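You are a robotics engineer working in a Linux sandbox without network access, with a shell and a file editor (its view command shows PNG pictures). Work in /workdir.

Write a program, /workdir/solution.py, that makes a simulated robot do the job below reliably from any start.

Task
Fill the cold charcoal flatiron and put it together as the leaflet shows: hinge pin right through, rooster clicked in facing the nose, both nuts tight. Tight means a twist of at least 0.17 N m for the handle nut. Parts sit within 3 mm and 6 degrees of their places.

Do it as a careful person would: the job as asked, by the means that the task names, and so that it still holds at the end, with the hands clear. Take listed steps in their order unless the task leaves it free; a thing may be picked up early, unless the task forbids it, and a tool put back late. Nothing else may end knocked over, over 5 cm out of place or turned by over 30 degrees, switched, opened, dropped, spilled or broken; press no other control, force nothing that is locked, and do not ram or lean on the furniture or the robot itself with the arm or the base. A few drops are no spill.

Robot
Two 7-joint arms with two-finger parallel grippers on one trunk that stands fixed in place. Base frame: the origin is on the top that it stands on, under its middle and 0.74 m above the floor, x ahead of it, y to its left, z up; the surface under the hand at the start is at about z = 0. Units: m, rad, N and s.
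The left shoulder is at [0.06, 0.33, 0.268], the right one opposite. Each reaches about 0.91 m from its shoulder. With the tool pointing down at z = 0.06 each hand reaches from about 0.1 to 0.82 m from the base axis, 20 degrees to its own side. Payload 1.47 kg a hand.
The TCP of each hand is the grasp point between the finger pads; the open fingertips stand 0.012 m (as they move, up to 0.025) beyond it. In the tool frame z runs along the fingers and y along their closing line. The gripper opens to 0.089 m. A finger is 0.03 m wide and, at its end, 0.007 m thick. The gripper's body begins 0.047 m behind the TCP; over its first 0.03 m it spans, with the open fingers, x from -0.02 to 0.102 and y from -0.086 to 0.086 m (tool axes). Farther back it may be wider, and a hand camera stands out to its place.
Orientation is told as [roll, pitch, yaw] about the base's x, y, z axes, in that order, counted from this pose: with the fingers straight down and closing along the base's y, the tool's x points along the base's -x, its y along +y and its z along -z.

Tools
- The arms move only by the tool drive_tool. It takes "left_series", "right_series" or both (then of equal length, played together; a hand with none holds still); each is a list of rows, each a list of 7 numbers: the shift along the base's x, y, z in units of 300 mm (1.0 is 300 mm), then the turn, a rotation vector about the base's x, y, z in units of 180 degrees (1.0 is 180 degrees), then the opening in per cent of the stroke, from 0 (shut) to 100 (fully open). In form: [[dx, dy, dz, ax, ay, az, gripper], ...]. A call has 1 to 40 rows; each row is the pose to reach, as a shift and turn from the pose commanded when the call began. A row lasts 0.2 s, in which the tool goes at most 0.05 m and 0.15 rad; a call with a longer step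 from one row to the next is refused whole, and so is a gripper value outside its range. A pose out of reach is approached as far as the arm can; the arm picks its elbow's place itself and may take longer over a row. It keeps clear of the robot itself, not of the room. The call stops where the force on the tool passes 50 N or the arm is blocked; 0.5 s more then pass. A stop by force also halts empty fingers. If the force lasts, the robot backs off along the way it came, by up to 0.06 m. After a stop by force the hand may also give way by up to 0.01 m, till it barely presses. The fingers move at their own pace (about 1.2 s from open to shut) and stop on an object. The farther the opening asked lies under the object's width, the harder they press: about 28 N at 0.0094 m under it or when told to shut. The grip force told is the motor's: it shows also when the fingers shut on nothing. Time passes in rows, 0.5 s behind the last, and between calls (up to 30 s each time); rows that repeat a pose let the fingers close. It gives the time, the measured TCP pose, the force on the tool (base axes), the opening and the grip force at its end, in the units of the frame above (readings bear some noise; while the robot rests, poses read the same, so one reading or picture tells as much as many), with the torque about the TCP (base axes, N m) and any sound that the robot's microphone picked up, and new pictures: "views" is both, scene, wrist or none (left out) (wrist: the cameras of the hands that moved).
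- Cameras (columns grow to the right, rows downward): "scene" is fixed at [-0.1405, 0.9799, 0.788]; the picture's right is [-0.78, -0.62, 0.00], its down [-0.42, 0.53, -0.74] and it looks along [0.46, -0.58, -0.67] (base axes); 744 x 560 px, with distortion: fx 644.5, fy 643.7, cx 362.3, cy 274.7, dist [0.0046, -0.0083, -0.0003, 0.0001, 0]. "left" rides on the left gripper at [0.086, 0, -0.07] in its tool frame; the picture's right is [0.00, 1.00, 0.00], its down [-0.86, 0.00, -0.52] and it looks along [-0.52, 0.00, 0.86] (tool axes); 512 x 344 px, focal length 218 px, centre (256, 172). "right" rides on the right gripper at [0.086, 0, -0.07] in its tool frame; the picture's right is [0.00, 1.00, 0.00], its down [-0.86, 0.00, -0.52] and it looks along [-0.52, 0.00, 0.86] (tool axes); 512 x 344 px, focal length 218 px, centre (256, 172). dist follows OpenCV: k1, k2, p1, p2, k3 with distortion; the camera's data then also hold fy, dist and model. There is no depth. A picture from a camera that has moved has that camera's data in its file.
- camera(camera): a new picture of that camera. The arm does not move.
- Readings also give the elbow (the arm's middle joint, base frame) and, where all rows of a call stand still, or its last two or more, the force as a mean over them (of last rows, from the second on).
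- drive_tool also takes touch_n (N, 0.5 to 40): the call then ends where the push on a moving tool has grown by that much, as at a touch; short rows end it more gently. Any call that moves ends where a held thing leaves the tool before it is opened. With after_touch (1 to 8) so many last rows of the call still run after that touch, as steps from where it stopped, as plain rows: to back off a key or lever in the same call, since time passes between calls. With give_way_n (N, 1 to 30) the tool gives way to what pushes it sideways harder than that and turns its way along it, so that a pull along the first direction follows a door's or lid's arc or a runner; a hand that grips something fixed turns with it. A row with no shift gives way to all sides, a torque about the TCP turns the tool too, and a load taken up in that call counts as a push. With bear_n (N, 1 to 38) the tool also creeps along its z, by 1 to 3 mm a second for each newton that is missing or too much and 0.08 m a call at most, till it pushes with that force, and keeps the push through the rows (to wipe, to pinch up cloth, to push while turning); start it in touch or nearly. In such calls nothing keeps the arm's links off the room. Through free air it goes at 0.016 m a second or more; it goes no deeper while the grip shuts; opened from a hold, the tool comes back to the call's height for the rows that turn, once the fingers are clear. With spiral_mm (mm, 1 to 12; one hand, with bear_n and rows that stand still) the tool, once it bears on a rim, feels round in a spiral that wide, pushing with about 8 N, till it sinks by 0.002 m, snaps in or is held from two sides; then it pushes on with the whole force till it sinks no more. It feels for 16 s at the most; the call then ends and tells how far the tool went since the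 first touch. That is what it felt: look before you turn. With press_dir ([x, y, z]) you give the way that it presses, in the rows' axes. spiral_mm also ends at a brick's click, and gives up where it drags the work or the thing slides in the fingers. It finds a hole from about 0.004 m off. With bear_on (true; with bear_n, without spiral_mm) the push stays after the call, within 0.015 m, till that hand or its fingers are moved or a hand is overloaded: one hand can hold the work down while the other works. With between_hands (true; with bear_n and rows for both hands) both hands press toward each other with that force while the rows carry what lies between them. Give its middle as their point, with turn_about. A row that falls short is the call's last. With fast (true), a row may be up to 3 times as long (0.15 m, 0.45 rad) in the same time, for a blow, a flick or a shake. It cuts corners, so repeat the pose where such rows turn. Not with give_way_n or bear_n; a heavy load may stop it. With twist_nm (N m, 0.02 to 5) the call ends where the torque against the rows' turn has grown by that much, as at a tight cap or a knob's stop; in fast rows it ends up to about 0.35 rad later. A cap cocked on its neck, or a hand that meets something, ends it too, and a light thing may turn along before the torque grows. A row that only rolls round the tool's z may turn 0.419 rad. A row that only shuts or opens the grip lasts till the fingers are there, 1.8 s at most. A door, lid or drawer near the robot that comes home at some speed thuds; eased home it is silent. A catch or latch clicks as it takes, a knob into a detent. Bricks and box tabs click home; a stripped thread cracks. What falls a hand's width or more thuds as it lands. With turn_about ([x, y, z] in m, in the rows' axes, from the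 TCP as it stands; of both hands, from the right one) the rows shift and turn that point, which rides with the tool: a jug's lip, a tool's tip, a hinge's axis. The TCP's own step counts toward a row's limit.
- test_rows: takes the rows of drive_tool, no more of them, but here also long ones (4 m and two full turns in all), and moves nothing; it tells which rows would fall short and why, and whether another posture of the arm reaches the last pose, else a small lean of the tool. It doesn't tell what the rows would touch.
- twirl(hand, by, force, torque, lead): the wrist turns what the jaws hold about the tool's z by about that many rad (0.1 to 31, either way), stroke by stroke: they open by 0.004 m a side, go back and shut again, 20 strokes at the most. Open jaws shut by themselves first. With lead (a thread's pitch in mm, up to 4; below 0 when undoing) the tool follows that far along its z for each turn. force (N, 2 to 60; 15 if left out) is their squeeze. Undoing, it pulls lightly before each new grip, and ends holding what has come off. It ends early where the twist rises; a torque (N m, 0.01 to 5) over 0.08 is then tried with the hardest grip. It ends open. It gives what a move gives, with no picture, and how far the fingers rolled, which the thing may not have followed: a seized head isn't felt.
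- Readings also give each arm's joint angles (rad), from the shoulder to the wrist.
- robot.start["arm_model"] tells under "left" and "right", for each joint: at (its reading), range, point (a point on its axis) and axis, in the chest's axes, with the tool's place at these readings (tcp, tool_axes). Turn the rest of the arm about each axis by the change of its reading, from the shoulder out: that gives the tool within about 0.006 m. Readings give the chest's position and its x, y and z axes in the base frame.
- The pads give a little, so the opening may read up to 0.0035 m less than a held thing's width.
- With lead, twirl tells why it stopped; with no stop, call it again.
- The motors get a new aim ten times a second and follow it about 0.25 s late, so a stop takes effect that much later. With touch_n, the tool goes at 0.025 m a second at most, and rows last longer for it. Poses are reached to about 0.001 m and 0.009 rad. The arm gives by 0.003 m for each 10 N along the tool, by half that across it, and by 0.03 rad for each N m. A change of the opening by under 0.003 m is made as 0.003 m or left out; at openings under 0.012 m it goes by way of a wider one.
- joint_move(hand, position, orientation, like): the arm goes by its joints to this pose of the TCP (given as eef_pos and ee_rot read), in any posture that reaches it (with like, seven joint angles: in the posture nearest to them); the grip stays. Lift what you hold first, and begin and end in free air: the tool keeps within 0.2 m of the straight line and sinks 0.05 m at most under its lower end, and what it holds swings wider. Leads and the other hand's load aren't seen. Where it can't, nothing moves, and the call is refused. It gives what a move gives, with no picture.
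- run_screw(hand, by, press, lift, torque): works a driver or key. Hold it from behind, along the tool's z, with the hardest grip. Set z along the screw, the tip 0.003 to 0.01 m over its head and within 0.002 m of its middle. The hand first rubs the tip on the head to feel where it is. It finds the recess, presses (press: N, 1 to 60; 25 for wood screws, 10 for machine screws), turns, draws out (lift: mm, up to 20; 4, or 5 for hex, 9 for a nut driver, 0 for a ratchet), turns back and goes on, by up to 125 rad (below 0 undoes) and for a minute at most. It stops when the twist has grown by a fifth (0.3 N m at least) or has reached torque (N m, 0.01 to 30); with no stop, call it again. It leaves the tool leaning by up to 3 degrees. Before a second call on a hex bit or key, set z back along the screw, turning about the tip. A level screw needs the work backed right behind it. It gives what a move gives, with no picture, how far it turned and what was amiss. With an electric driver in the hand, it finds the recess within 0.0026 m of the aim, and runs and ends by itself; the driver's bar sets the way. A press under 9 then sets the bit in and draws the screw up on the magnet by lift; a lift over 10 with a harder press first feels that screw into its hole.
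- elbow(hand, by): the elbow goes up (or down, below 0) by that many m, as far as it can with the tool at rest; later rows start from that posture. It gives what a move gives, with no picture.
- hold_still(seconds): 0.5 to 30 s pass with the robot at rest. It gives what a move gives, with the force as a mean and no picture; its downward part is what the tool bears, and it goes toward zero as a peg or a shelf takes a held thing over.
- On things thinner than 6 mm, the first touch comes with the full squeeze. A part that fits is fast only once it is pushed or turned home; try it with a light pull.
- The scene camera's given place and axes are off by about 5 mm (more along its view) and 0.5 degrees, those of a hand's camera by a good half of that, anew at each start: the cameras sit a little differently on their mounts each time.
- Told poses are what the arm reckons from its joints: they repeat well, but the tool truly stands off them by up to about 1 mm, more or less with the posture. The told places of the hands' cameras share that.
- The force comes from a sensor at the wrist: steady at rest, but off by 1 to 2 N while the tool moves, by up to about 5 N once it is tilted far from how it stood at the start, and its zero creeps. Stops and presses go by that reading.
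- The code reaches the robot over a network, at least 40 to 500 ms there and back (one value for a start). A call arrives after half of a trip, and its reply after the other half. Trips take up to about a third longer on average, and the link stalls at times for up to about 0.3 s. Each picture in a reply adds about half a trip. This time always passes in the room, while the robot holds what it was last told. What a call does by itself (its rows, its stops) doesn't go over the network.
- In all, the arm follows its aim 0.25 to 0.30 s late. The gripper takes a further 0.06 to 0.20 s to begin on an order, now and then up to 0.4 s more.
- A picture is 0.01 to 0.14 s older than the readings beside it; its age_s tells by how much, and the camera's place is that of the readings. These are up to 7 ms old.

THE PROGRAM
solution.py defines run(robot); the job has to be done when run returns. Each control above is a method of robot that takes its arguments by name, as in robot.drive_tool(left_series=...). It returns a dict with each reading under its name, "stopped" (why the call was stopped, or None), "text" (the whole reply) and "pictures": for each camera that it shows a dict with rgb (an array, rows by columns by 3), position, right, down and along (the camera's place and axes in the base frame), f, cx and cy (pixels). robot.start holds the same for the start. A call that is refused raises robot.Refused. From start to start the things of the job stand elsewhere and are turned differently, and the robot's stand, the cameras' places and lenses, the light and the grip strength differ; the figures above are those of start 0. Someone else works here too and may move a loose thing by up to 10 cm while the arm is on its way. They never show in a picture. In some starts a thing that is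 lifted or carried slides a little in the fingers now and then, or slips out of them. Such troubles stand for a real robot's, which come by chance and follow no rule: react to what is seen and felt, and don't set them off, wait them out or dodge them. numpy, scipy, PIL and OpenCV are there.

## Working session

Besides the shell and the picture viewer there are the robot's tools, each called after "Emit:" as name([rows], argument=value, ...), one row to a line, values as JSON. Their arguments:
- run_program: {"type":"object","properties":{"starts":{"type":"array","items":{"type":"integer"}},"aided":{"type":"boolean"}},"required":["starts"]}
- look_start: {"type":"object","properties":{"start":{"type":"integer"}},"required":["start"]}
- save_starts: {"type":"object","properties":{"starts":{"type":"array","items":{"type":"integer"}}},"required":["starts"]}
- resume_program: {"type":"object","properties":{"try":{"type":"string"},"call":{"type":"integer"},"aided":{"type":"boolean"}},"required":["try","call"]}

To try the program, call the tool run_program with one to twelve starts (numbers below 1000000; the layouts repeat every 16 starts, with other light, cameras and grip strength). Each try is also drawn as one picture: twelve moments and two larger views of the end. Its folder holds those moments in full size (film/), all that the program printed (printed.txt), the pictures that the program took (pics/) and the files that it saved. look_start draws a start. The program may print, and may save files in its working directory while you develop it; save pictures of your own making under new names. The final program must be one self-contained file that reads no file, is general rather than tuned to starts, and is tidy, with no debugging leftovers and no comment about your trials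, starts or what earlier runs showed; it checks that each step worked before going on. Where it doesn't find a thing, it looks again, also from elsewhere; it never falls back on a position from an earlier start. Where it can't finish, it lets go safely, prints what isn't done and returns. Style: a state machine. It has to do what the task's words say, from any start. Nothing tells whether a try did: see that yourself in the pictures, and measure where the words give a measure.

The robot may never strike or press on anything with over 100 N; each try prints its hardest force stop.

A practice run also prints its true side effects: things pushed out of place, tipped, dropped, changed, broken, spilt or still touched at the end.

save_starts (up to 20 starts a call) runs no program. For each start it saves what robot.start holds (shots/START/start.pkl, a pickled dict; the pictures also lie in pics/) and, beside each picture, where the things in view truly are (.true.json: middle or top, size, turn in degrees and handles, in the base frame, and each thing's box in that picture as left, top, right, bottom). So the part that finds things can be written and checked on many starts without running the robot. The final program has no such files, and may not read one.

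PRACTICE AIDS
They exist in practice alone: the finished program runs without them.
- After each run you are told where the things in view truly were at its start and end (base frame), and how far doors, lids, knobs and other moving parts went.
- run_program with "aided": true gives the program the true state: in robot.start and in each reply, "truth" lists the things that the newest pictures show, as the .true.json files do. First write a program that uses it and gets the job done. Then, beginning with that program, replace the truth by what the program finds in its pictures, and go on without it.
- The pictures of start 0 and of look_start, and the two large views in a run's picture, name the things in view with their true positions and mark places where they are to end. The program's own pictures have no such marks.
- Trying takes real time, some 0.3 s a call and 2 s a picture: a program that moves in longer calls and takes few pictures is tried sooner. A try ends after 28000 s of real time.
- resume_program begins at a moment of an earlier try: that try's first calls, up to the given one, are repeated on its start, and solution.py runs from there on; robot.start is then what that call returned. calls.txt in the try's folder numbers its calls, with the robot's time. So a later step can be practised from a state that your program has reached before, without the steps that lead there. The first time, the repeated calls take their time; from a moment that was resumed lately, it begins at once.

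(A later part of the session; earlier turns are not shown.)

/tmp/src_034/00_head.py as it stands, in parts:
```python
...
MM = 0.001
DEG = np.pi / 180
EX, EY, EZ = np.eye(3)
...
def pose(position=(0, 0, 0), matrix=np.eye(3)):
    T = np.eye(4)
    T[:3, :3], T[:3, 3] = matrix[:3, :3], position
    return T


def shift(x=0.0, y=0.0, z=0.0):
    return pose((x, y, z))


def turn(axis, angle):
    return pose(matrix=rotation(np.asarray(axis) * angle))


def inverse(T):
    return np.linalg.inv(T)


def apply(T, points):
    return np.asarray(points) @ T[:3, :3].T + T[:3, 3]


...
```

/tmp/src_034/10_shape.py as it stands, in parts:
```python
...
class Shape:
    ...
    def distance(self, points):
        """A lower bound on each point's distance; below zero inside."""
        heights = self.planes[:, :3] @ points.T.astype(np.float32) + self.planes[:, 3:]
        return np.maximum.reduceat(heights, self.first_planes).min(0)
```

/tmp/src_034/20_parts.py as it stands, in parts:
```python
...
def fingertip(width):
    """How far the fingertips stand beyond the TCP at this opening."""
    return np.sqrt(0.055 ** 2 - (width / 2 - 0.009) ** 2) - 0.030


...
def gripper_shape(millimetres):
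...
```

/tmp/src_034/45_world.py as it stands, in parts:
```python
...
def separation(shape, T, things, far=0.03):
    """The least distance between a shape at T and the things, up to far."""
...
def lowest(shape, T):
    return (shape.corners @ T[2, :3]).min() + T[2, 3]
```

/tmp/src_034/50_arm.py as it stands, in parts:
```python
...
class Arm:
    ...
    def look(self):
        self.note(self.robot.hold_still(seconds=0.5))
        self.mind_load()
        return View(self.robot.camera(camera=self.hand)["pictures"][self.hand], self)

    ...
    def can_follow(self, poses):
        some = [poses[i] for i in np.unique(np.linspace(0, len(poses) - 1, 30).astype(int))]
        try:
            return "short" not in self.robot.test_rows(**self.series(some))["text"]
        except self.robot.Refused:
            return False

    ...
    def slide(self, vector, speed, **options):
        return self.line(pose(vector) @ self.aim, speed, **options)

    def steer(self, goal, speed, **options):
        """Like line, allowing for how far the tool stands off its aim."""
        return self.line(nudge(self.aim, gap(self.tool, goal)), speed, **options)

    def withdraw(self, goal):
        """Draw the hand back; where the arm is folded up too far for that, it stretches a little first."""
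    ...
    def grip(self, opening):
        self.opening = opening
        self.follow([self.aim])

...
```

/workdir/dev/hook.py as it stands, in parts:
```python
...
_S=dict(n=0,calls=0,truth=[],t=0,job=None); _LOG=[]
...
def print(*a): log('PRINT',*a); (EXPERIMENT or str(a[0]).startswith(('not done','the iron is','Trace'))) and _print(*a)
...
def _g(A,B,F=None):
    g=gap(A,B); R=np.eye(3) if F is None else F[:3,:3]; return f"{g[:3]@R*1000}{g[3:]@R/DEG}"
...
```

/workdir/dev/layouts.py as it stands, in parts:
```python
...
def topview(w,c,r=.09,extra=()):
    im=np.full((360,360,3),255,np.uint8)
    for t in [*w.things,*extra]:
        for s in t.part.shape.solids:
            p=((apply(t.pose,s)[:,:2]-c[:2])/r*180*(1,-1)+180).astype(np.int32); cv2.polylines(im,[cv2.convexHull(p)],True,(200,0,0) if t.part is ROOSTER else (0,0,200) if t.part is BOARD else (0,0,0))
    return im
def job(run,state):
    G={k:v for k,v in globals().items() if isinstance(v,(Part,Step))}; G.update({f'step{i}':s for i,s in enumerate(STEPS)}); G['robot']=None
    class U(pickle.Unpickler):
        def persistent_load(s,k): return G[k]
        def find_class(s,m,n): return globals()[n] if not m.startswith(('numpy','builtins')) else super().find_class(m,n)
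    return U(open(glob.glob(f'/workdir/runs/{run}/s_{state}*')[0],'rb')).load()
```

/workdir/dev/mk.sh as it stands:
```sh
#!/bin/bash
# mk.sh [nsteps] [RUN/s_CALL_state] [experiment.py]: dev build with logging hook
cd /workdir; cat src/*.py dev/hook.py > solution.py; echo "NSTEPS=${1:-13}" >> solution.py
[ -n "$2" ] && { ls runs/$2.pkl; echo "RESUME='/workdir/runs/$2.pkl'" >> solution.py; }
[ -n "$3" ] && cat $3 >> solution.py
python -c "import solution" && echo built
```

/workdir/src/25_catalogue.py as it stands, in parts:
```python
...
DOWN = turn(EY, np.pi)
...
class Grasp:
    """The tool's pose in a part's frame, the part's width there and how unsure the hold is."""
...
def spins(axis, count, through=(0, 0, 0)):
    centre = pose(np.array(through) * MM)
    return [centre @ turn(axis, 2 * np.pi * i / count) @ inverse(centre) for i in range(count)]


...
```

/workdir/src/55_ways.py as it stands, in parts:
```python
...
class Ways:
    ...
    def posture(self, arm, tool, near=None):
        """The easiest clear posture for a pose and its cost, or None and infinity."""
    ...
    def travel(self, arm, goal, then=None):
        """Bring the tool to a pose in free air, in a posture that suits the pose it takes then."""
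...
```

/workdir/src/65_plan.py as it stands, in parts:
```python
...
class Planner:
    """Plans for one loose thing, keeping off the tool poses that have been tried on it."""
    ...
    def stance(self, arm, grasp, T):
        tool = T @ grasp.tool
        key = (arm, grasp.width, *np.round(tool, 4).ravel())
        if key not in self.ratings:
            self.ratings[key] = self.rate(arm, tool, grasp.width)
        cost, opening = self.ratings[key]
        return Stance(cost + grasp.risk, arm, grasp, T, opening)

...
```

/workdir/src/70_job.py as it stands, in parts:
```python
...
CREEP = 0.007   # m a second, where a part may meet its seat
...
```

```bash
cd /workdir; cat src/25_catalogue.py src/45_world.py
```

```text
# --------------------------------------------------------------------------
# The parts: how they look, how they lie and how they can be held
# --------------------------------------------------------------------------

DOWN = turn(EY, np.pi)
UPRIGHT = np.eye(4)


@dataclass(eq=False)
class Grasp:
    """The tool's pose in a part's frame, the part's width there and how unsure the hold is."""
    tool: np.ndarray
    width: float
    risk: float = 0


def pinches(points, yaws, width, depths, leans=(0,), rolls=(0,), frame=UPRIGHT):
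    """Grasps from above on points (mm) with the pads' lowest corner at one of the depths under them."""
    grasps = []
    for point, depth, yaw, lean, roll in product(points, depths, *map(np.radians, (yaws, leans, rolls))):
        slope = abs(np.sin(lean))
        inset = min(15, depth / (2 * slope + 1e-9))
        beyond = (depth - inset * slope) / np.cos(lean) * MM - fingertip(width * MM)
        tool = (pose(np.array(point) * MM) @ frame @ turn(EZ, yaw) @ DOWN @ turn(EX, roll) @ turn(EY, lean)
                @ shift(np.sign(lean) * (15 - inset) * MM, 0, beyond))
        grasps.append(Grasp(tool, width * MM, 1.5 * (1 - depth / depths[0]) + abs(roll)))
    return grasps


def spins(axis, count, through=(0, 0, 0)):
    centre = pose(np.array(through) * MM)
    return [centre @ turn(axis, 2 * np.pi * i / count) @ inverse(centre) for i in range(count)]


@dataclass(eq=False)
class Part:
    name: str
    shape: Shape
    tint: str
    holds: list = field(default_factory=list)         # grasps with which it can be fitted
    spare_holds: list = field(default_factory=list)   # grasps that only serve to lay it out better
    symmetries: list = field(default_factory=lambda: [UPRIGHT])
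    rests: list = field(default_factory=lambda: [UPRIGHT])   # how it can lie, the usual way first
    slip: tuple = (0.5, 0.4, 2, 0.4)    # how far it may slide aside (mm), rock, swing and spin (degrees) when held
    top: float = None                   # the level (mm) at which another part can come to lie on it

    def __post_init__(self):
        self.spare_holds = [grasp for grasp in self.spare_holds if gripper_shape(
            round(grasp.width / MM + 3)).distance(apply(inverse(grasp.tool), self.shape.skin)).min() > 0]


LEANS = (0, 15, -15, 30, -30, 42, -42, 54, -54)
ALONG, ACROSS = (90, -90), (0, 180)     # the fingers close along the part's x, or across it
SIDES = [turn(EX, 98 * DEG), turn(EX, -98 * DEG)]
BOARD = Part("board", board_shape(), "blue")
LEAFLET = Part("leaflet", leaflet_shape(), "pale")
BODY = Part("body", body_shape(), "iron", top=62)
GRATE = Part("grate", grate_shape(), "rust",
             pinches([(-0.5, 0, 27)], ALONG, 4, [12], LEANS[:3]),
             pinches([(-0.5, 0, 28)], ALONG, 4, [15], LEANS), slip=(0.5, 0.4, 1.5, 0.4), top=10)
BRIQUETTE = Part("briquette", briquette_shape(), "coal",
                 pinches([(0, y, 8) for y in (0, -10)], ALONG, 54, [4]),
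                 pinches([(0, 0, 2)], ALONG, 54, [11], LEANS)
                 + pinches([(0, 0, 0), (16, 0, 0)], ACROSS, 26, [9], LEANS)
                 + pinches([(0, 0, 0)], ACROSS, 24, [1], LEANS[:5], [30]),
                 [a @ b for a in spins(EX, 6) for b in spins(EZ, 2)], slip=(0.3, 0.4, 0.5, 0.4), top=12)
LID = Part("lid", lid_shape(), "iron",
           pinches([(POSTS[1], 0, 55)], ALONG, 11, [18]),
           pinches([(x, 0, 55) for x in POSTS], ALONG, 11, [16], LEANS), slip=(0.5, 0.4, 3, 3), top=11)
PIN = Part("hinge pin", pin_shape(), "pale",
           pinches([(-34, 0, 0)], [0], 15.4, [4], frame=turn(EX, 35 * DEG)),
           pinches([(-24, 0, 0)], ACROSS, 15.4, [5, 2], LEANS[:5]),
           spins(EX, 18), [turn(EY, 6.3 * DEG)], slip=(1, 0.4, 6, 0.4))
ROOSTER = Part("rooster", rooster_shape(), "brass",
               pinches([(0, 0, 22)], [0], 7.9, [13]),
               [grasp for side in SIDES for grasp in
                pinches([(0.4, 0, 30)], ALONG, 36.5, [3.4, 1.2], LEANS, frame=side)
                + pinches([(0, 0, 1.5), (0, 0, -8)], ALONG, 18, [7, 3.5], LEANS, (0, 8, -8, 16, -16), side)],
               rests=SIDES, slip=(3, 0.4, 5, 0.4))
SHIELD = Part("heat shield", shield_shape(), "pale",
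              pinches([(0, 0, 7)], ACROSS, 50, [5]),
              pinches([(x, 0, 8) for x in (0, 35)], ACROSS, 50, [6], LEANS)
              + pinches([(0, 24, 8)], ACROSS, 2, [5], LEANS),
              spins(EZ, 2), top=2)
HANDLE = Part("handle", handle_shape(), "red",
              pinches([(0, 0, 13)], ACROSS, 28, [7]),
              pinches([(x, 0, z) for x in (0, 30) for z in (13, 19)], ACROSS, 28, [9], LEANS),
              spins(EZ, 2), top=22)
NUT = Part("nut", nut_shape(), "brass",
           pinches([(0, 0, 8)], range(0, 360, 30), 24.8, [5]),
           pinches([(0, 0, 9)], [0], 24.8, [6, 2], LEANS),
           spins(EZ, 24), slip=(0.5, 0.4, 0.5, 0.4))
TILTING_HOLDS = [grasp for side in SIDES
                 for grasp in pinches([(0.4, 0, 30)], ALONG, 36.5, [3.4], (36, -36, 48, -48), frame=side)]
BEAK_SLIP = (3, 2.5, 5, 2.5)    # between beak and tail, the rooster can turn every way
# On a briquette's top: either side of the grate's tab or, where that is too cramped, shut.
FINGERTIPS = pinches([(0, 0, 13)], ALONG, 36, [1]) + [
    replace(touch, risk=5.5) for touch in pinches([(0, -6, 13), (0, 6, 13)], ALONG, 0, [1], rolls=(0, 5, -5))]



# --------------------------------------------------------------------------
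# The leaflet's steps (mm; x runs from the iron's nose to its heel)
# --------------------------------------------------------------------------

def place(x, y, z, yaw=0):
    return pose(np.array([x, y, z]) * MM) @ turn(EZ, yaw * DEG)


@dataclass(eq=False)
class Step:
    name: str
    part: Part
    guide: Part             # what the part is lined up with
    seat: np.ndarray        # where it ends, in the guide's frame
    gates: list             # where, counted from the seat, it is lined up on its way in
    short: float = 0        # how far before the seat the way in ends
    play: float = 0.75      # how far it may be off and still go in
    force: float = 2.0      # the push that tells it has met something (N)
    way: tuple = (0, 0, -1)

    def depth(self, gate):
        """How far it is from a gate to the seat."""
        return -np.dot(gate, self.way) * MM

    def back(self, depth):
        """The place on the way in that is so far from the seat, told like a gate."""
        return np.multiply(self.way, -depth / MM)


STEPS = [
    Step("grate", GRATE, BODY, place(5.7, 0, 12), [(0, 0, 57)], play=1.5),
    Step("front briquette", BRIQUETTE, BODY, place(-11.8, 0, 34, 90), [(0, 0, 46)], short=18, play=1.2),
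    Step("middle briquette", BRIQUETTE, BODY, place(22.2, 0, 34, 90), [(0, 0, 46)], short=18, play=1.2),
    Step("rear briquette", BRIQUETTE, BODY, place(56.2, 0, 34, 90), [(0, 0, 46)], short=18, play=1.2),
    Step("lid", LID, BODY, place(0, 0, 57), [(-3, 0, 26), (0, 0, 10)], play=1.0, force=3),
    Step("hinge pin", PIN, BODY, place(HINGE[1], -4, HINGE[0], 90), [(0, -52, 0)],
         play=1.2, force=4, way=(0, 1, 0)),
    Step("rooster", ROOSTER, LID, place(NOSE_HOLE, 0, 11), [(0, 0, 26)], short=2, play=1.0, force=6),
    Step("heat shield", SHIELD, LID, place(6.2, 0, 23), [(0, 0, 86), (0, 0, 51)]),
    Step("handle", HANDLE, LID, place(6.2, 0, 69), [(0, 0, 40)]),
    Step("front nut", NUT, LID, place(POSTS[0], 0, 91), [(0, 0, 24)], short=6),
    Step("rear nut", NUT, LID, place(POSTS[1], 0, 91), [(0, 0, 24)], short=6)]
STAND_UP = Step("rooster in its block", ROOSTER, BOARD, place(*SOCKET, 33), [(0, 0, 27)],
                short=6, play=1.5, force=3)


# --------------------------------------------------------------------------
# What stands where
# --------------------------------------------------------------------------

class Trouble(Exception):
    """A step went wrong; the state machine decides what follows."""


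@dataclass(eq=False)
class Thing:
    part: Part
    pose: np.ndarray

    @property
    def middle(self):
        return apply(self.pose, self.part.shape.middle)

    @property
    def inner(self):
        return apply(self.pose, self.part.shape.inner)

    def likest(self, T):
        """Of the poses that look like the thing's own, the one that is turned most like T."""
        return min((self.pose @ same for same in self.part.symmetries), key=lambda own: norm(gap(own, T)[3:]))


class World:
    """All that has been seen: the board, the iron as far as it is built, and the rest."""

    def __init__(self):
        self.things, self.iron, self.board = [], [], None
        self.unseen = 0.27      # below this height there may be things not yet known
        self.shifted = False    # the iron or the board was not where it had been

    def others(self, *without):
        return [thing for thing in self.things if thing not in without]

    def loose(self, part):
        return [thing for thing in self.others(*self.iron) if thing.part is part]

    def top(self, without):
        """The height of the tallest part."""
        return max([self.unseen, 0.12] + [apply(thing.pose, thing.part.shape.corners)[:, 2].max()
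                                          for thing in self.others(without) if thing.part.holds])

    def move(self, thing, T):
        """Put a thing at a pose; what is built into the iron goes with it."""
        change = T @ inverse(thing.pose)
        for each in self.iron if thing in self.iron else [thing]:
            each.pose = change @ each.pose

    def guide(self, step):
        return next(thing for thing in self.things if thing.part is step.guide)

    def seat(self, step, offset=(0, 0, 0)):
        return self.guide(step).pose @ place(*offset) @ step.seat

    def misfit(self, thing, step):
        """How far a thing is off a step's way in, how much of that way is left, and how it is turned."""
        seat = self.seat(step)
        way = self.guide(step).pose[:3, :3] @ step.way
        off = apply(seat, thing.part.shape.middle) - thing.middle
        return norm(off - way * (off @ way)), off @ way, gap(thing.likest(seat), seat)[3:]

    def beside_iron(self, point):
        """How far a point is from the iron's outline, seen from above."""
        body = self.iron[0]
        return body.part.shape.distance(apply(inverse(body.pose), [point]) * (1, 1, 0) + 6 * MM * EZ)[0]

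    def on_iron(self, thing):
        return self.beside_iron(thing.middle) < 0.03 and lowest(thing.part.shape, thing.pose) > BOARD_TOP + 7 * MM

    def decks(self):
        """The levels on the iron where a part can come to lie, as copies of the board."""
        levels = {round(thing.pose[2, 3] + thing.part.top * MM, 3) for thing in self.iron if thing.part.top}
        return [Thing(BOARD, shift(z=level - BOARD_TOP) @ self.board.pose) for level in sorted(levels)]

    def floor(self, thing):
        """The board, or the deck on which a thing lies."""
        foot = lowest(thing.part.shape, thing.pose) - BOARD_TOP + 5 * MM
        return [self.board, *(deck for deck in self.decks() if self.on_iron(thing) and deck.pose[2, 3] < foot)][-1]


def separation(shape, T, things, far=0.03):
    """The least distance between a shape at T and the things, up to far."""
    least = far
    for thing in things:
        other, relative = thing.part.shape, inverse(thing.pose) @ T
        for a, b, into_b in ((shape, other, relative), (other, shape, inverse(relative))):
            if b.distance(apply(into_b, a.middle[None]))[0] > a.radius + least:
                break
            points = apply(into_b, a.skin)
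            points = points[((points > b.low - least) & (points < b.high + least)).all(1)]
            if len(points):
                least = min(least, b.distance(points).min())
    return least


def in_sight(eye, points, things):
    """Which points none of the things hides from the eye."""
    seen = np.ones(len(points), bool)
    for thing in things:
        back = inverse(thing.pose)
        seen[seen] = ~thing.part.shape.hides(apply(back, eye), apply(back, points[seen]))
    return seen


def lowest(shape, T):
    return (shape.corners @ T[2, :3]).min() + T[2, 3]
```

```bash
cd /workdir; cat > /tmp/t.py <<'EOF'
exec(open('/workdir/dev/layouts.py').read())
j=job('037_start54','84_drag'); w,y=j.world,j.ways; th=j.thing
im=topview(w,th.middle,.13)
cv2.imwrite('/tmp/a.png',cv2.resize(im,None,fx=2,fy=2))
print(th.pose.round(3), apply(th.pose,th.part.shape.centre))
EOF
python /tmp/t.py; cat src/20_parts.py | sed -n 60,166p
```

```text
[[ 0.64  0.11  0.76  0.15]
 [ 0.77 -0.03 -0.64  0.29]
 [-0.05  0.99 -0.11  0.02]
 [ 0.    0.    0.    1.  ]] [0.17 0.28 0.02]
    s.prism(circle(13.86, corners=6), -27, 27, 0)
    for side in (1, -1):
        s.opening(circle(3), side * 27, 0, side)
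    return s.done()


def pin_shape():
    s = Shape(1)
    s.cone((7, 8), (-30, -29), axis=0, rims=(1, 0))
    s.prism(circle(8), -29, -17, 0, rims=(0, 1))
    s.prism(circle(3.1), -17, 27.2, 0, rims=(0, 0), weight=0.4)
    s.rounded([ring(circle(3.1 * np.cos(a), corners=12), 27.2 + 3 * np.sin(a), 0)
               for a in np.radians([0, 25, 50, 75])], weight=5)
    return s.done()


def rooster_shape():
    s = Shape(1.5)
    outline = np.array([
        (3.5, -3.6), (3.5, 3.7), (9.9, 3.6), (12.4, 8.8), (17.1, 15.5), (24.9, 19), (33.6, 17.9),
        (37.4, 12.9), (34.6, 8.1), (27.1, 5.9), (24.1, 1), (25.9, -3.7), (33, -4.7), (38.1, -4.1),
        (37.8, -6.7), (40.9, -8.9), (37.4, -10.7), (38.9, -13.7), (34.5, -13.8), (31.9, -18.2),
        (29.3, -13.3), (19.8, -14.7), (12.8, -10.5), (9.9, -3)])
    s.prism(outline[::-1], -3.5, 3.5, 1, solid=False)
    for piece in ([0, 1, 2, 23], [2, 3, 4, 9, 10, 21, 22, 23], [4, 5, 6, 7, 8, 9],
                  [10, 11, 12, 13, 15, 17, 20, 21], [18, 19, 20]):
        s.block(outline[piece], -3.5, 3.5, 1)
    s.prism(circle(9), 0, 3)
    s.prism(circle(3.7), -17, 0, rims=(0, 0))
    s.cone((1.5, 3.7), (-21, -17), rims=(1, 0))
    return s.done()


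def shield_shape():
    s = Shape()
    s.prism(oblong(-61, 61, -23, 23), 0, 2, rims=(0, 0.5))
    for y in (-25, 23):
        s.prism(oblong(-61, 61, y, y + 2), 0, 11, rims=(0.5, 0.7))
    for x in (-46, 46):
        s.opening(circle(6.2, (x, 0)), 2, weight=2)
    return s.done()


def handle_shape():
    s = Shape(sheer=2)
    profile = [(4 - 4 * np.sin(a), 4 - 4 * np.cos(a)) for a in np.radians([0, 30, 60, 90])]
    s.rounded([ring(rounded_oblong(66 - inset, 14 - inset, 9 - inset), z)
               for inset, z in profile + [(inset, 22 - z) for inset, z in profile[::-1]]])
    for x in (-46, 46):
        s.opening(circle(3.7, (x, 0)), 20.5, weight=2)
    return s.done()


def nut_shape():
    s = Shape(1.5)
    s.prism(circle(12.2), 4, 14)
    s.prism(circle(8), 0, 4, rims=(0.5, 0))
    s.opening(circle(3.2), 14)
    return s.done()


def board_shape():
    s = Shape(5)
    s.prism(oblong(-375, 375, -140, 140), 0, 9, rims=(0, 1))
    s.prism(oblong(-12.5, 12.5, -12.5, 12.5) + SOCKET, 9, 33, weight=2)
    s.opening(oblong(-4.5, 4.5, -4.5, 4.5) + SOCKET, 33, weight=4)
    s.block(oblong(-4, 4, -29, -18) + CRADLE, 9, 18)
    s.block(oblong(-6.5, 6.5, -10, 20) + CRADLE, 9, 23)
    return s.done()


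def leaflet_shape():
    s = Shape(8)
    sheet = [(-210, -97, 0), (210, -97, 0), (210, 38, 265), (-210, 38, 265)]
    s.loft((np.array(sheet) + (0, 4, -2)) * MM, np.array(sheet) * MM, rims=(0, 1))
    s.block([(0, 0), (38, 250), (97, 0)], -210, 210, 0)
    return s.done()


def columns_shape(shoulders, radii):
    s = Shape(10)
    for centre, radius in zip([*shoulders, np.zeros(3)], [*radii, 50]):
        s.prism(circle(radius, centre[:2] / MM, 16), 0, 280 + 0.75 * radius)
    return s.done()


def fingertip(width):
    """How far the fingertips stand beyond the TCP at this opening."""
    return np.sqrt(0.055 ** 2 - (width / 2 - 0.009) ** 2) - 0.030


@cache
def gripper_shape(millimetres):
    s = Shape(4)
    pad, tip = millimetres / 2, fingertip(millimetres * MM) / MM
    for side in (1, -1):
        def section(half_width, near, far, z):
            return ring(oblong(-half_width, half_width, *sorted((side * near, side * far))), z)
        s.loft(section(15, pad, pad + 7, tip - 37), section(15, pad, pad + 7, tip))
        s.loft(section(8, pad + 7, pad + 13, tip - 38), section(8, pad + 7, pad + 12.7, tip - 9))
        s.loft(section(15, pad + 4, pad + 38, tip - 62), section(15, pad + 2, pad + 18, tip - 39))
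        s.loft(section(17, 15, 45 + pad / 2, -77), section(17, pad + 4, pad + 41, tip - 62))
    s.prism(oblong(-20, 20, -30, 30), -77, -47)
    s.prism(oblong(-38, 38, -52, 52), -150, -77)
    s.loft(ring(oblong(30, 60, -12, 12), -135), ring(oblong(70, 104, -18, 18), -90))
    s.prism(oblong(70, 104, -18, 18), -90, -62)
    return s.done()
```

View /tmp/a.png

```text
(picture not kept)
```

```bash
cd /workdir; cat > /tmp/t.py <<'EOF'
exec(open('/workdir/dev/layouts.py').read())
j=job('037_start54','84_drag'); w,y=j.world,j.ways; thing=j.thing
P=Planner(w,y,thing,[]); shape=thing.part.shape
plumb = apply(thing.pose, shape.centre) + np.arange(30)[:, None] * MM * EZ
top = plumb[np.argmax(shape.distance(apply(inverse(thing.pose), plumb)) > 0)]
print(top*1000)
out=[]
for si,side in enumerate(spins(EZ,48)):
  for lean in [0,18,30,40,50,58]:
    for sp in range(0,360,15):
        tool = side @ turn(EY, lean*DEG) @ turn(EZ,sp*DEG) @ DOWN
        corners = apply(tool, gripper_shape(0).corners)
        tip = corners[corners[:, 2] < corners[:, 2].min() + MM].mean(0)
        g = Grasp(inverse(thing.pose) @ pose(top - tip) @ tool, 0)
        for arm in y.arms:
            s=P.stance(arm,g,thing.pose)
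            if s.cost<8:
                T=thing.pose@g.tool; q=y.posture(arm,T)[0]
                out.append((s.cost,arm.hand,si*7.5,lean,sp,separation(gripper_shape(0),T,[y.berths[arm]])*1000,q))
out.sort(key=lambda o:o[0])
import collections
seen=collections.Counter()
for o in out:
    seen[o[1],o[4]]+=1
    if seen[o[1],o[4]]<=(6 if o[4] in(0,180) else 1): print(f"{o[0]:.1f} {o[1]} side {o[2]} lean {o[3]} spin {o[4]} berth {o[5]:.0f}",o[6].round(2))
EOF
python /tmp/t.py; cat src/40_kin.py
```

```text
[166.12 284.43  20.17]
0.9 left side 300.0 lean 30 spin 240 berth 14 [ 0.84 -0.46 -0.11  3.06 -0.23  1.06  0.92]
1.0 left side 292.5 lean 40 spin 60 berth 9 [ 0.91 -0.22 -0.05  2.94 -0.23  1.11 -2.23]
1.0 left side 285.0 lean 40 spin 75 berth 14 [ 1.07 -0.24 -0.13  2.96 -0.28  1.1  -1.96]
1.1 left side 270.0 lean 40 spin 90 berth 13 [ 1.07 -0.26 -0.02  3.   -0.38  1.07 -1.79]
1.2 left side 307.5 lean 30 spin 225 berth 17 [ 0.8  -0.45 -0.15  3.05 -0.21  1.06  0.7 ]
1.2 left side 292.5 lean 30 spin 255 berth 13 [ 1.25 -0.52 -0.52  3.07 -0.46  1.11  1.31]
1.8 left side 240.0 lean 50 spin 270 berth 11 [ 1.49 -0.16 -0.02  3.02 -0.53  1.11  1.4 ]
2.1 left side 247.5 lean 50 spin 345 berth 9 [ 1.47 -0.18 -0.09  3.   -0.49  1.15  2.71]
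2.6 left side 247.5 lean 58 spin 330 berth 14 [ 1.86  0.04 -0.43  2.89 -0.47  1.2   2.49]
3.1 left side 247.5 lean 50 spin 315 berth 13 [ 1.51 -0.16 -0.17  2.98 -0.53  1.15  2.18]
3.1 left side 247.5 lean 50 spin 135 berth 13 [ 1.51 -0.16 -0.17  2.98 -0.53  1.15 -0.96]
3.4 left side 255.0 lean 40 spin 210 berth 12 [ 1.76 -0.49 -0.68  3.07 -0.71  1.24  0.44]
3.7 left side 270.0 lean 58 spin 45 berth 6 [ 1.51  0.12 -0.31  2.78 -0.31  1.24 -2.49]
3.9 left side 247.5 lean 50 spin 0 berth 11 [ 0.91 -0.19  0.5   3.   -0.4   1.1   2.88]
4.1 left side 240.0 lean 58 spin 15 berth 6 [-2.67  1.78 -1.15  2.84  1.01  1.8   1.88]
4.2 left side 255.0 lean 40 spin 165 berth 9 [ 1.76 -0.49 -0.67  3.07 -0.7   1.24 -0.35]
4.4 left side 247.5 lean 40 spin 150 berth 7 [ 2.12 -0.73 -1.06  3.07 -0.95  1.47 -0.48]
4.6 left side 247.5 lean 58 spin 0 berth 12 [-2.81  1.82 -1.18  2.79  1.    1.85  1.61]
5.0 left side 255.0 lean 50 spin 300 berth 19 [ 1.36 -0.1  -0.11  2.93 -0.49  1.14  1.92]
5.0 left side 255.0 lean 50 spin 120 berth 19 [ 1.37 -0.1  -0.12  2.93 -0.49  1.14 -1.22]
5.6 left side 240.0 lean 58 spin 0 berth 8 [-2.65  1.8  -1.15  2.84  1.02  1.83  1.61]
5.8 left side 240.0 lean 58 spin 285 berth 20 [ 1.82  0.05 -0.33  2.9  -0.54  1.16  1.7 ]
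5.9 left side 337.5 lean 18 spin 195 berth 15 [ 1.34 -1.95 -1.49  3.07 -1.23  2.14  1.27]
6.1 left side 75.0 lean 40 spin 105 berth 4 [ 1.45  1.75 -1.59  3.05  1.28  2.41 -1.75]
7.3 left side 345.0 lean 18 spin 180 berth 16 [ 2.55  2.01 -1.65  3.06  1.26  2.22 -0.92]
7.3 left side 352.5 lean 18 spin 180 berth 15 [ 2.5   2.01 -1.66  3.07  1.26  2.24 -0.83]
7.4 left side 337.5 lean 18 spin 180 berth 17 [ 1.34 -1.97 -1.5   3.07 -1.24  2.17  1.  ]


# --------------------------------------------------------------------------
# Arm kinematics
# --------------------------------------------------------------------------

def turns(axis, angles):
    """One rotation matrix about the axis for each angle."""
    K = np.cross(np.eye(3), axis)
    angles = np.asarray(angles)[:, None, None]
    return np.eye(3) + np.sin(angles) * K + (1 - np.cos(angles)) * (K @ K)


def times(matrices, vectors):
    return (matrices @ np.asarray(vectors)[..., None])[..., 0]


def angle_about(axis, start, end):
    return np.arctan2(np.cross(start, end) @ axis,
                      (start * end).sum(-1) - (start @ axis) * (end @ axis))


def two_angles(outer, inner, start, end, branch):
    """Turns about two crossed axes that bring start to end; NaN where there are none."""
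    known = (end @ outer)[..., None] * outer + (start @ inner)[..., None] * inner
    rest = (end * end).sum(-1) - (known * known).sum(-1)
    side = branch * np.sqrt(np.where(rest >= 0, rest, np.nan))
    between = known + side[:, None] * np.cross(outer, inner)
    return angle_about(outer, between, end), angle_about(inner, start, between)


class Kinematics:
    """Forward and closed-form inverse kinematics from the robot's own arm model."""

    def __init__(self, reading, hand):
        model = reading["arm_model"][hand]
        chest = pose(reading["chest position"], np.array(reading["chest axes"]).T)
        self.rest = np.array(model["at"])
        self.low, self.high = np.array(model["range"]).T
        self.pivots = apply(chest, model["point"])
        self.axes = unit(model["axis"] @ chest[:3, :3].T)
        self.tool = chest @ pose(model["tcp"], np.array(model["tool_axes"]).T)
        self.shoulder = self.pivots[0]

    def links(self, postures):
        """For each posture the motions of the seven links, then the tool's pose."""
        postures = np.atleast_2d(postures)
        frames = [np.tile(np.eye(4), (len(postures), 1, 1))]
        for axis, pivot, angles in zip(self.axes, self.pivots, (postures - self.rest).T):
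            step = frames[0].copy()
            step[:, :3, :3] = turns(axis, angles)
            step[:, :3, 3] = pivot - step[:, :3, :3] @ pivot
            frames.append(frames[-1] @ step)
        return np.stack(frames[1:] + [frames[-1] @ self.tool], axis=1)

    def postures(self, tool):
        """The postures with elbow and wrist unflipped that reach a pose, sampled along the last joint."""
        a, wrist = self.axes, self.pivots[4]
        last, wrist_branch, shoulder_branch = (g.ravel() for g in np.meshgrid(
            np.linspace(self.low[6], self.high[6], 141) - self.rest[6], (1, -1), (1, -1)))
        whole = tool @ inverse(self.tool)
        R6 = whole[:3, :3] @ turns(a[6], -last)
        reach = apply(whole, self.pivots[6]) + times(R6, wrist - self.pivots[6]) - self.shoulder
        upper, fore = self.shoulder - self.pivots[3], wrist - self.pivots[3]
        cosine = (upper @ upper + fore @ fore - (reach ** 2).sum(1)) / (2 * norm(upper) * norm(fore))
        folded = angle_about(a[3], fore, upper)
        q4 = folded - np.sign(folded) * np.arccos(np.where(abs(cosine) < 1, cosine, np.nan))
        seen = times(turns(a[3], -q4), upper) - fore
        q5, q6 = two_angles(a[4], a[5], times(R6.transpose(0, 2, 1), -reach), seen, wrist_branch)
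        R3 = R6 @ (turns(a[3], q4) @ turns(a[4], q5) @ turns(a[5], q6)).transpose(0, 2, 1)
        q1, q2 = two_angles(a[0], a[1], a[2], times(R3, a[2]), shoulder_branch)
        remainder = (turns(a[0], q1) @ turns(a[1], q2)).transpose(0, 2, 1) @ R3
        q3 = angle_about(a[2], a[1], times(remainder, a[1]))
        middle = (self.low + self.high) / 2
        q = middle + wrap(np.c_[q1, q2, q3, q4, q5, q6, last] + self.rest - middle)
        return q[((q > self.low) & (q < self.high)).all(1) & (abs(q[:, 2:5]) < (1.7, FOLD_LIMIT, 1.7)).all(1)]

    def balls(self, postures):
        """Points along the elbow, forearm and wrist, for each posture."""
        links = self.links(postures)
        elbow, wrist, flange = (times(links[:, i, :3, :3], self.pivots[i]) + links[:, i, :3, 3] for i in (3, 4, 6))
        forearm, tool_axis = times(links[:, 3, :3, :3], self.axes[4]), links[:, 7, :3, 2]
        bend = wrist + forearm * ((elbow - wrist) * forearm).sum(1, keepdims=True)
        return np.stack([elbow, *np.linspace(bend, wrist, 5), flange - 0.097 * tool_axis,
                         flange - 0.03 * tool_axis], axis=1)

    def strain(self, postures):
        """How awkward each posture is: elbow out, wrist twisted, joints near their ends.

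        The elbow is best a little to the side to which it has to swing when the arm folds up."""
        margin = np.minimum(postures - self.low, self.high - postures)
        return (1.5 * (postures[:, 2] + 0.12) ** 2 + 0.4 * postures[:, 4] ** 2
                + np.maximum(0, 1 - margin / 0.25) ** 2 @ (4, 4, 4, 0.7, 4, 4, 5))
```

```bash
cd /workdir; dev/L 037_start54 517 540; echo; dev/L 037_start38 534 560; sed -n '520,532p' runs/037_start54/calls.txt | cut -c1-220
```

```text
517 v100 in_place True [0.44, 0.44] [0 0 0.][0 0 -0.] TRUE d=[-0.3 -0.6 0.2] yaw 50/50 tilt 97/98
517 v100 inspect rooster True 0.45 [160.7 288.4 17.2] TRUE d=[-0.3 -0.6 0.2] yaw 50/50 tilt 97/98
517 plan left None DRAG 1.8+1.5 open 10,22 lean 50 [153 114.5 18.5]
517 DRAG rooster 
518 shut to 0.0
523 v101 in_place True [0.45, 0.45] [0 0.4 0 ][ 0 0 -0.1] TRUE d=[-0.2 -0.1 0.2] yaw 50/50 tilt 97/98
526 touch F [-0.5, -0.3, 0.0] z 0.0462 w 0.0
528 touch F [-1.9, 0.7, 5.0] z 0.0457 w 0.0
530 FIND rooster 

534 v101 in_place True [0.41, 0.41] [ 0 -0.1 0 ][ 0 0 -0.1] TRUE d=[0.1 0.1 0.5] yaw 51/50 tilt 98/98
534 v101 inspect rooster True 0.41 [161.1 289.1 17.5] TRUE d=[0.1 0.1 0.5] yaw 51/50 tilt 98/98
534 plan left None DRAG 1.8+1.5 open 10,22 lean 50 [153.3 115.1 19 ]
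534 DRAG rooster 
535 shut to 0.0
540 v102 in_place True [0.46, 0.46] [-0.1 0.4 0 ][0 0 0.1] TRUE d=[0.1 0.5 0.5] yaw 51/50 tilt 98/98
543 touch F [-0.1, 0.0, 0.7] z 0.0462 w 0.0
550 FIND rooster 
520 1024.9 s joint_move
521 1027.4 s drive_tool
522 1028.8 s hold_still
523 1029.2 s camera
524 1029.9 s test_rows
525 1032.6 s drive_tool
526 1035.3 s drive_tool
527 1036.4 s drive_tool
528 1038.3 s drive_tool
529 1039.4 s drive_tool
530 1041.1 s drive_tool
531 1043.5 s drive_tool
532 1046.8 s joint_move
```

```bash
cd /workdir; for r in 037_start54 037_start38 035_start38 034_start22 034_start25 035_start41; do echo "== $r"; awk '/None DRAG/{p=$0} / DRAG [a-z]/{on=1; if(p~/None/) print substr(p,1,70); else on=0; p=""} / FIND | CLEAR /{if(on) print $1,"end"; on=0} on&&/drive_tool/{print}' runs/$r/log.txt | sed 's/drive_tool stopped in//; s/(left hand)//; s/  */ /g' | cut -c1-120; done
```

```text
== 037_start54
84 173s plan left None DRAG 1.1+0.9 open 22,22 lean 40 cpu 7 [152.8 
93 196s row 6 : touch F [0.0, -0.7, 0.6] z 0.0441 w 0.0
100 end
517 1007s plan left None DRAG 1.8+1.5 open 10,22 lean 50 cpu 11 [153
526 1035s row 8 : touch F [-0.5, -0.3, 0.0] z 0.0462 w 0.0
528 1038s row 5 : touch F [-1.9, 0.7, 5.0] z 0.0457 w 0.0
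530 end
621 1200s plan left None DRAG 1.7+0.9 open 22,22 lean 40 cpu 9 [151.
632 1230s row 6 : touch F [-0.6, -0.4, 0.1] z 0.044 w 0.0
639 end
730 1412s plan left None DRAG 2.5+1.5 open 22,15 lean 50 cpu 11 [152
739 1439s row 5 : touch F [-1.1, -0.4, 0.5] z 0.0425 w 0.0
746 end
839 1638s plan left None DRAG 3.4+0.9 open 22,22 lean 40 cpu 15 [152
848 1670s row 6 : touch F [-1.1, -0.4, 0.7] z 0.0441 w 0.0
855 end
944 1857s plan left None DRAG 3.1+1.0 open 15,22 lean 40 cpu 13 [152
955 1892s row 7 : touch F [-1.2, -0.5, 0.8] z 0.0474 w 0.0
957 1895s row 5 : touch F [-1.1, -0.2, 4.1] z 0.047 w 0.0
959 end
== 037_start38
72 141s plan left None DRAG 1.1+0.9 open 15,15 lean 40 cpu 7 [153.1 
81 162s row 5 : touch F [0.0, 0.1, 0.4] z 0.045 w 0.0
88 end
534 898s plan left None DRAG 1.8+1.5 open 10,22 lean 50 cpu 10 [153.
543 924s row 8 : touch F [-0.1, 0.0, 0.7] z 0.0462 w 0.0
550 end
== 035_start38
80 148s plan left None DRAG 1.1+0.9 open 15,22 lean 40 cpu 7 [152.6 
89 170s row 5 : touch F [-0.1, 0.1, 0.9] z 0.0449 w 0.0
96 end
== 034_start22
96 151s plan left None DRAG 1.1+0.9 open 15,15 lean 40 cpu 8 [153.2 
105 172s row 5 : touch F [0.2, 1.2, 1.2] z 0.045 w 0.0
112 end
588 875s plan left None DRAG 1.8+1.5 open 10,22 lean 50 cpu 11 [153.
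597 900s row 8 : touch F [0.1, 2.7, 1.2] z 0.0459 w 0.0
604 end
== 034_start25
100 164s plan left None DRAG 0.7+0.6 open 22,22 lean 30 cpu 10 [182.
109 189s row 8 : touch F [0.7, -0.4, 4.2] z 0.0518 w 0.0
111 195s row 25 : touch F [-0.5, -0.3, 4.9] z 0.0516 w 0.0
113 end
== 035_start41
100 170s plan left None DRAG 0.7+0.6 open 22,22 lean 30 cpu 9 [181.2
109 194s row 9 : touch F [0.0, 0.2, 0.1] z 0.0516 w 0.0
116 end
```

```bash
cd /workdir; cat > /tmp/x.py <<'EOF'
def EXPERIMENT(j):
    del j.survey
    thing=j.thing; arm=j.ways.arms[0]; shape=thing.part.shape
    def truth():
        arm.look(); t=[t for t in _S['truth'] if t['name']=='rooster latch']
        return (np.array(t[0]['centre']),t[0]['yaw']) if t else (thing.middle,None)
    for side,lean,sp,op,mode in [(285,40,75,0,'bear'),(247.5,50,345,0,'bear'),(247.5,50,345,25,'bear'),(285,40,75,0,'deep'),(247.5,50,345,0,'deep')]:
        plumb = apply(thing.pose, shape.centre) + np.arange(30)[:, None] * MM * EZ
        top = plumb[np.argmax(shape.distance(apply(inverse(thing.pose), plumb)) > 0)]
        tool = turn(EZ,side*DEG) @ turn(EY, lean*DEG) @ turn(EZ,sp*DEG) @ DOWN
        corners = apply(tool, gripper_shape(0).corners) if op==0 else apply(tool,[(x,y*op*MM/2,fingertip(op*MM)) for x in(-.015,.015) for y in (-1,1)])
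        tip = corners[corners[:, 2] < corners[:, 2].min() + MM].mean(0) if op==0 else corners[np.argsort(corners[:,2])[1]]
        tool=pose(top-tip)@tool
        arm.grip(op*MM)
        try: j.ways.travel(arm, tool @ shift(z=-0.04), tool)
        except Trouble as e: print(side,lean,sp,op,e); continue
        a,ya=truth()
        ok=arm.can_follow([tool])
        if arm.steer(shift(z=6 * MM) @ tool, 0.018, touch_n=3): arm.slide(-12 * MM * EZ, CREEP, touch_n=2)
        print(side,lean,sp,op,mode,'reach',ok,'touch at',_g(tool,arm.tool),arm.force,arm.posture)
        if mode=='deep': arm.slide(-3*MM*EZ,.01); print('  pressed',arm.force)
        for k in range(2):
            if mode=='bear': arm.slide(-8*MM*EY,0.01,bear_n=8,press_dir=[0,0,-1]); arm.aim=arm.tool
            else: arm.slide(-8*MM*EY,0.01)
            print('   ',_g(tool,arm.tool),arm.force,arm.reply['stopped'])
        arm.slide(8*MM*EZ,.04); arm.withdraw(arm.aim@shift(z=-.03))
        b,yb=truth(); print('   moved',(b-a)*1000,ya,yb)
        thing.pose=pose(b)@turn(EZ,((yb or 0)-(ya or 0))*DEG)@pose(-a)@thing.pose
EOF
dev/mk.sh 13 037_start54/s_84_drag /tmp/x.py
```

```text
runs/037_start54/s_84_drag.pkl
built
```

Emit:
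resume_program(try="037_start54", call=84, aided=true)

```text
start 54: the program ran to its end; ended at 296 s after 74 calls; force stops 0; side effects: none; picture: runs/040_start54/film.png
truly, at the start (base frame, m): fire grate middle [0.21, 0.502, 0.027], turned 42.0 degrees; charcoal briquette middle [0.381, 0.629, 0.021], turned 57.0 degrees; charcoal briquette middle [0.252, 0.655, 0.021], turned -105.0 degrees; charcoal briquette middle [0.415, 0.482, 0.021], turned -35.0 degrees; flatiron lid middle [0.218, -0.026, 0.061], turned -102.0 degrees; hinge pin middle [0.372, 0.145, 0.026], turned -90.0 degrees; heat shield middle [0.409, 0.268, 0.015], turned 85.0 degrees; wooden handle middle [0.541, 0.008, 0.011], turned -163.0 degrees; rooster latch middle [0.161, 0.289, 0.017], turned 50.0 degrees; handle nut middle [0.415, 0.067, 0.016], turned -108.0 degrees; handle nut middle [0.402, 0.012, 0.016], turned -80.0 degrees; charcoal flatiron leaflet middle [0.577, 0.382, 0.133], turned -90.0 degrees; charcoal flatiron work board middle [0.292, 0.3, 0.017], turned -90.0 degrees; flatiron body middle [0.242, 0.299, 0.05], turned -90.0 degrees
truly, at the end (base frame, m): fire grate middle [0.21, 0.502, 0.027], turned 42.0 degrees; charcoal briquette middle [0.381, 0.629, 0.021], turned 57.0 degrees; charcoal briquette middle [0.252, 0.655, 0.021], turned -105.0 degrees; charcoal briquette middle [0.415, 0.482, 0.021], turned -35.0 degrees; flatiron lid middle [0.218, -0.026, 0.061], turned -102.0 degrees; hinge pin middle [0.372, 0.145, 0.026], turned -90.0 degrees; heat shield middle [0.409, 0.268, 0.015], turned 85.0 degrees; wooden handle middle [0.541, 0.008, 0.011], turned -163.0 degrees; rooster latch middle [0.161, 0.289, 0.017], turned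 50.0 degrees; handle nut middle [0.415, 0.067, 0.016], turned -108.0 degrees; handle nut middle [0.402, 0.012, 0.016], turned -80.0 degrees; flatiron body middle [0.242, 0.299, 0.05], turned -90.0 degrees; charcoal flatiron work board middle [0.292, 0.3, 0.017], turned -90.0 degrees; charcoal flatiron leaflet middle [0.577, 0.382, 0.133], turned -90.0 degrees
285 40 75 0 bear reach True touch at [ 0.3 -1.   0.5][ 0.  -0.3 -0. ] [-0.5  0.2  1.3] [ 1.1 -0.2 -0.2  3.  -0.3  1.1 -1.9]
    [ 0.6 -7.4 -1.1][-0.9 -0.9  0.5] [-0.5  4.6  6.7] None
    [  0.5 -15.7  -1.4][-1.  -1.   0.7] [0.1 5.1 7.6] None
   moved [0. 0. 0.] 50.0 50.0
247.5 50 345 0 bear reach False touch at [-3.6 -8.5 11.6][-0.   0.2 -0. ] [ 0.  -0.4  0.2] [ 1.4 -0.2  0.   3.  -0.4  1.2  2.7]
    [ -3.6 -16.2   3.1][-0.   0.2  0. ] [0.  0.  0.3] None
    [ -3.9 -25.2  -5.3][-0.   0.2  0. ] [-0.1  0.1  0.1] None
   moved [0. 0. 0.] 50.0 50.0
247.5 50 345 25 bear reach True touch at [-11.  -26.2  23.7][-0.1  0.   0.1] [-2.4  0.9 -0.9] [ 1.3 -0.2  0.1  2.9 -0.4  1.2  2.6]
    [-11.  -34.7  15.9][ 0.  -0.1  0.1] [-1.4  0.   0.1] None
    [-11.  -42.1   7.2][ 0.  -0.1  0.1] [-0.3 -0.3  0.1] None
   moved [0. 0. 0.] 50.0 50.0
285 40 75 0 deep reach True touch at [ 0.9 -0.5  1. ][-0.   0.   0.3] [-0.2 -0.3 -0.4] [ 1.1 -0.2 -0.2  3.  -0.3  1.1 -2. ]
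  pressed [0.9 1.5 6.9]
    [ 0.5 -7.3 -1. ][-1.  -0.8  1. ] [-0.4  5.1  6.9] None
    [  0.6 -15.   -1.2][-1.2 -0.8  1.1] [0.  6.2 8.8] None
   moved [0. 0. 0.] 50.0 50.0
247.5 50 345 0 deep reach False touch at [-2.9 -8.1 11.4][-0.  -0.1 -0. ] [ 0.1 -0.1  0. ] [ 1.4 -0.2  0.   3.  -0.4  1.2  2.7]
  pressed [-0.1 -0.2 -0.1]
    [ -3.2 -16.2  10.4][-0.  -0.1 -0. ] [-0.5 -0.2 -0.2] None
    [ -3.3 -24.3   9.9][-0.  -0.1 -0. ] [-0.1 -0.4 -0.4] None
   moved [0. 0. 0.] 50.0 50.0
```

```bash
cd /workdir; cat > /tmp/t.py <<'EOF'
exec(open('/workdir/dev/layouts.py').read())
import time
for run,st,ways in (('037_start54','84_drag',(270,260,250,90)),('035_start41','100_drag',(270,90))):
  j=job(run,st); w,y=j.world,j.ways; thing=j.thing
  P=Planner(w,y,thing,[]); shape=thing.part.shape
  foot=lowest(shape,thing.pose); c=apply(thing.pose,shape.centre); c[2]=foot+3*MM
  for psi in ways:
    way=turn(EZ,psi*DEG)[:3,0]; out=[]; t0=time.time()
    for si,lean,sp in product(range(0,360,15),(0,18,30,40,50),range(0,360,90)):
        if lean==0 and si: continue
        tool=turn(turn(EZ,si*DEG)[:3,1],lean*DEG)@turn(EZ,(psi+sp)*DEG)@DOWN
        skin=apply(tool,gripper_shape(0).skin); low=skin[:,2].min(); tip=skin[skin[:,2]<low+5*MM].mean(0); tip[2]=low
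        T=next(T for T in (pose(c-tip-way*b*MM)@tool for b in range(10,200,3)) if separation(gripper_shape(0),T,[thing],.005)>2.5*MM)
        g=Grasp(inverse(thing.pose)@T,0)
        for arm in y.arms:
            s=P.stance(arm,g,thing.pose)
            if s.cost<8: out.append((s.cost,arm.hand,si,lean,sp,separation(gripper_shape(0),T,[y.berths[arm]])*1000,y.posture(arm,T)[0],(T[:3,3]+tip)*1000))
    out.sort(key=lambda o:o[0]); print(run,psi,len(out),f'{time.time()-t0:.1f}s')
    for o in out[:6]: print(f"  {o[0]:.1f} {o[1]} side {o[2]} lean {o[3]} spin {o[4]} berth {o[5]:.0f}",o[6].round(2),o[7].round())
EOF
python /tmp/t.py
```

```text
037_start54 270 2 1.7s
  4.3 left side 300 lean 30 spin 270 berth 13 [ 1.47 -0.85 -1.13  3.06 -0.91  1.39  1.31] [166. 318.  12.]
  5.1 left side 285 lean 30 spin 270 berth 11 [ 1.7  -1.23 -1.33  3.07 -1.15  1.74  1.61] [166. 318.  12.]
037_start54 260 1 1.6s
  5.0 left side 285 lean 30 spin 270 berth 19 [ 1.71 -1.2  -1.32  3.06 -1.13  1.72  1.44] [172. 315.  12.]
037_start54 250 0 1.5s
037_start54 90 37 2.4s
  1.5 left side 240 lean 40 spin 0 berth 22 [ 1.51 -0.31 -0.13  3.05 -0.54  1.04  0.26] [166. 247.  12.]
  2.1 left side 300 lean 30 spin 270 berth 29 [ 0.9  -0.28 -0.05  2.96 -0.13  0.98 -2.18] [166. 247.  12.]
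  2.2 left side 285 lean 30 spin 270 berth 30 [ 0.99 -0.28 -0.03  2.98 -0.22  0.96 -2.01] [166. 244.  12.]
  2.3 left side 270 lean 30 spin 270 berth 30 [ 1.2  -0.32 -0.17  3.01 -0.37  0.95 -1.79] [166. 244.  12.]
  2.4 left side 255 lean 40 spin 0 berth 30 [ 1.37 -0.22 -0.12  2.97 -0.44  1.05  0.04] [166. 247.  12.]
  2.5 left side 255 lean 30 spin 90 berth 27 [ 1.29 -0.39 -0.17  3.06 -0.48  0.95  1.53] [166. 244.  12.]
035_start41 270 60 2.6s
  0.8 left side 15 lean 30 spin 90 berth 6 [-0.37 -0.26  0.06  2.98 -0.02  0.94  2.84] [181. 373.   3.]
  0.8 left side 30 lean 30 spin 90 berth 5 [-0.28 -0.27 -0.18  2.98 -0.01  0.94  2.71] [181. 373.   3.]
  0.9 left side 75 lean 30 spin 180 berth 28 [-0.66 -0.32 -0.15  3.03  0.26  0.9  -2.57] [181. 388.   3.]
  0.9 left side 75 lean 30 spin 0 berth 28 [-0.66 -0.32 -0.15  3.04  0.26  0.9   0.57] [181. 388.   3.]
  0.9 left side 45 lean 30 spin 90 berth 10 [-0.5  -0.28 -0.07  3.    0.11  0.94  2.49] [181. 373.   3.]
  1.1 left side 75 lean 40 spin 180 berth 30 [-0.87 -0.1   0.01  2.9   0.34  1.02 -2.71] [181. 385.   3.]
035_start41 90 59 2.5s
  0.7 left side 345 lean 30 spin 90 berth 27 [ 0.37 -0.26 -0.06  2.98  0.02  0.95  0.31] [181. 287.   3.]
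  0.7 left side 345 lean 30 spin 270 berth 6 [ 0.52 -0.26 -0.23  2.98 -0.04  0.95 -2.79] [181. 287.   3.]
  0.8 left side 15 lean 30 spin 90 berth 25 [ 0.21 -0.31 -0.15  3.02  0.16  0.93 -0.04] [181. 284.   3.]
  0.9 left side 315 lean 30 spin 270 berth 10 [ 0.64 -0.28 -0.09  3.   -0.17  0.94 -2.44] [181. 287.   3.]
  0.9 left side 315 lean 30 spin 90 berth 27 [ 0.64 -0.28 -0.09  3.   -0.17  0.94  0.7 ] [181. 287.   3.]
  1.0 left side 285 lean 30 spin 180 berth 28 [ 0.92 -0.32 -0.16  3.03 -0.38  0.93  2.66] [181. 272.   3.]
```

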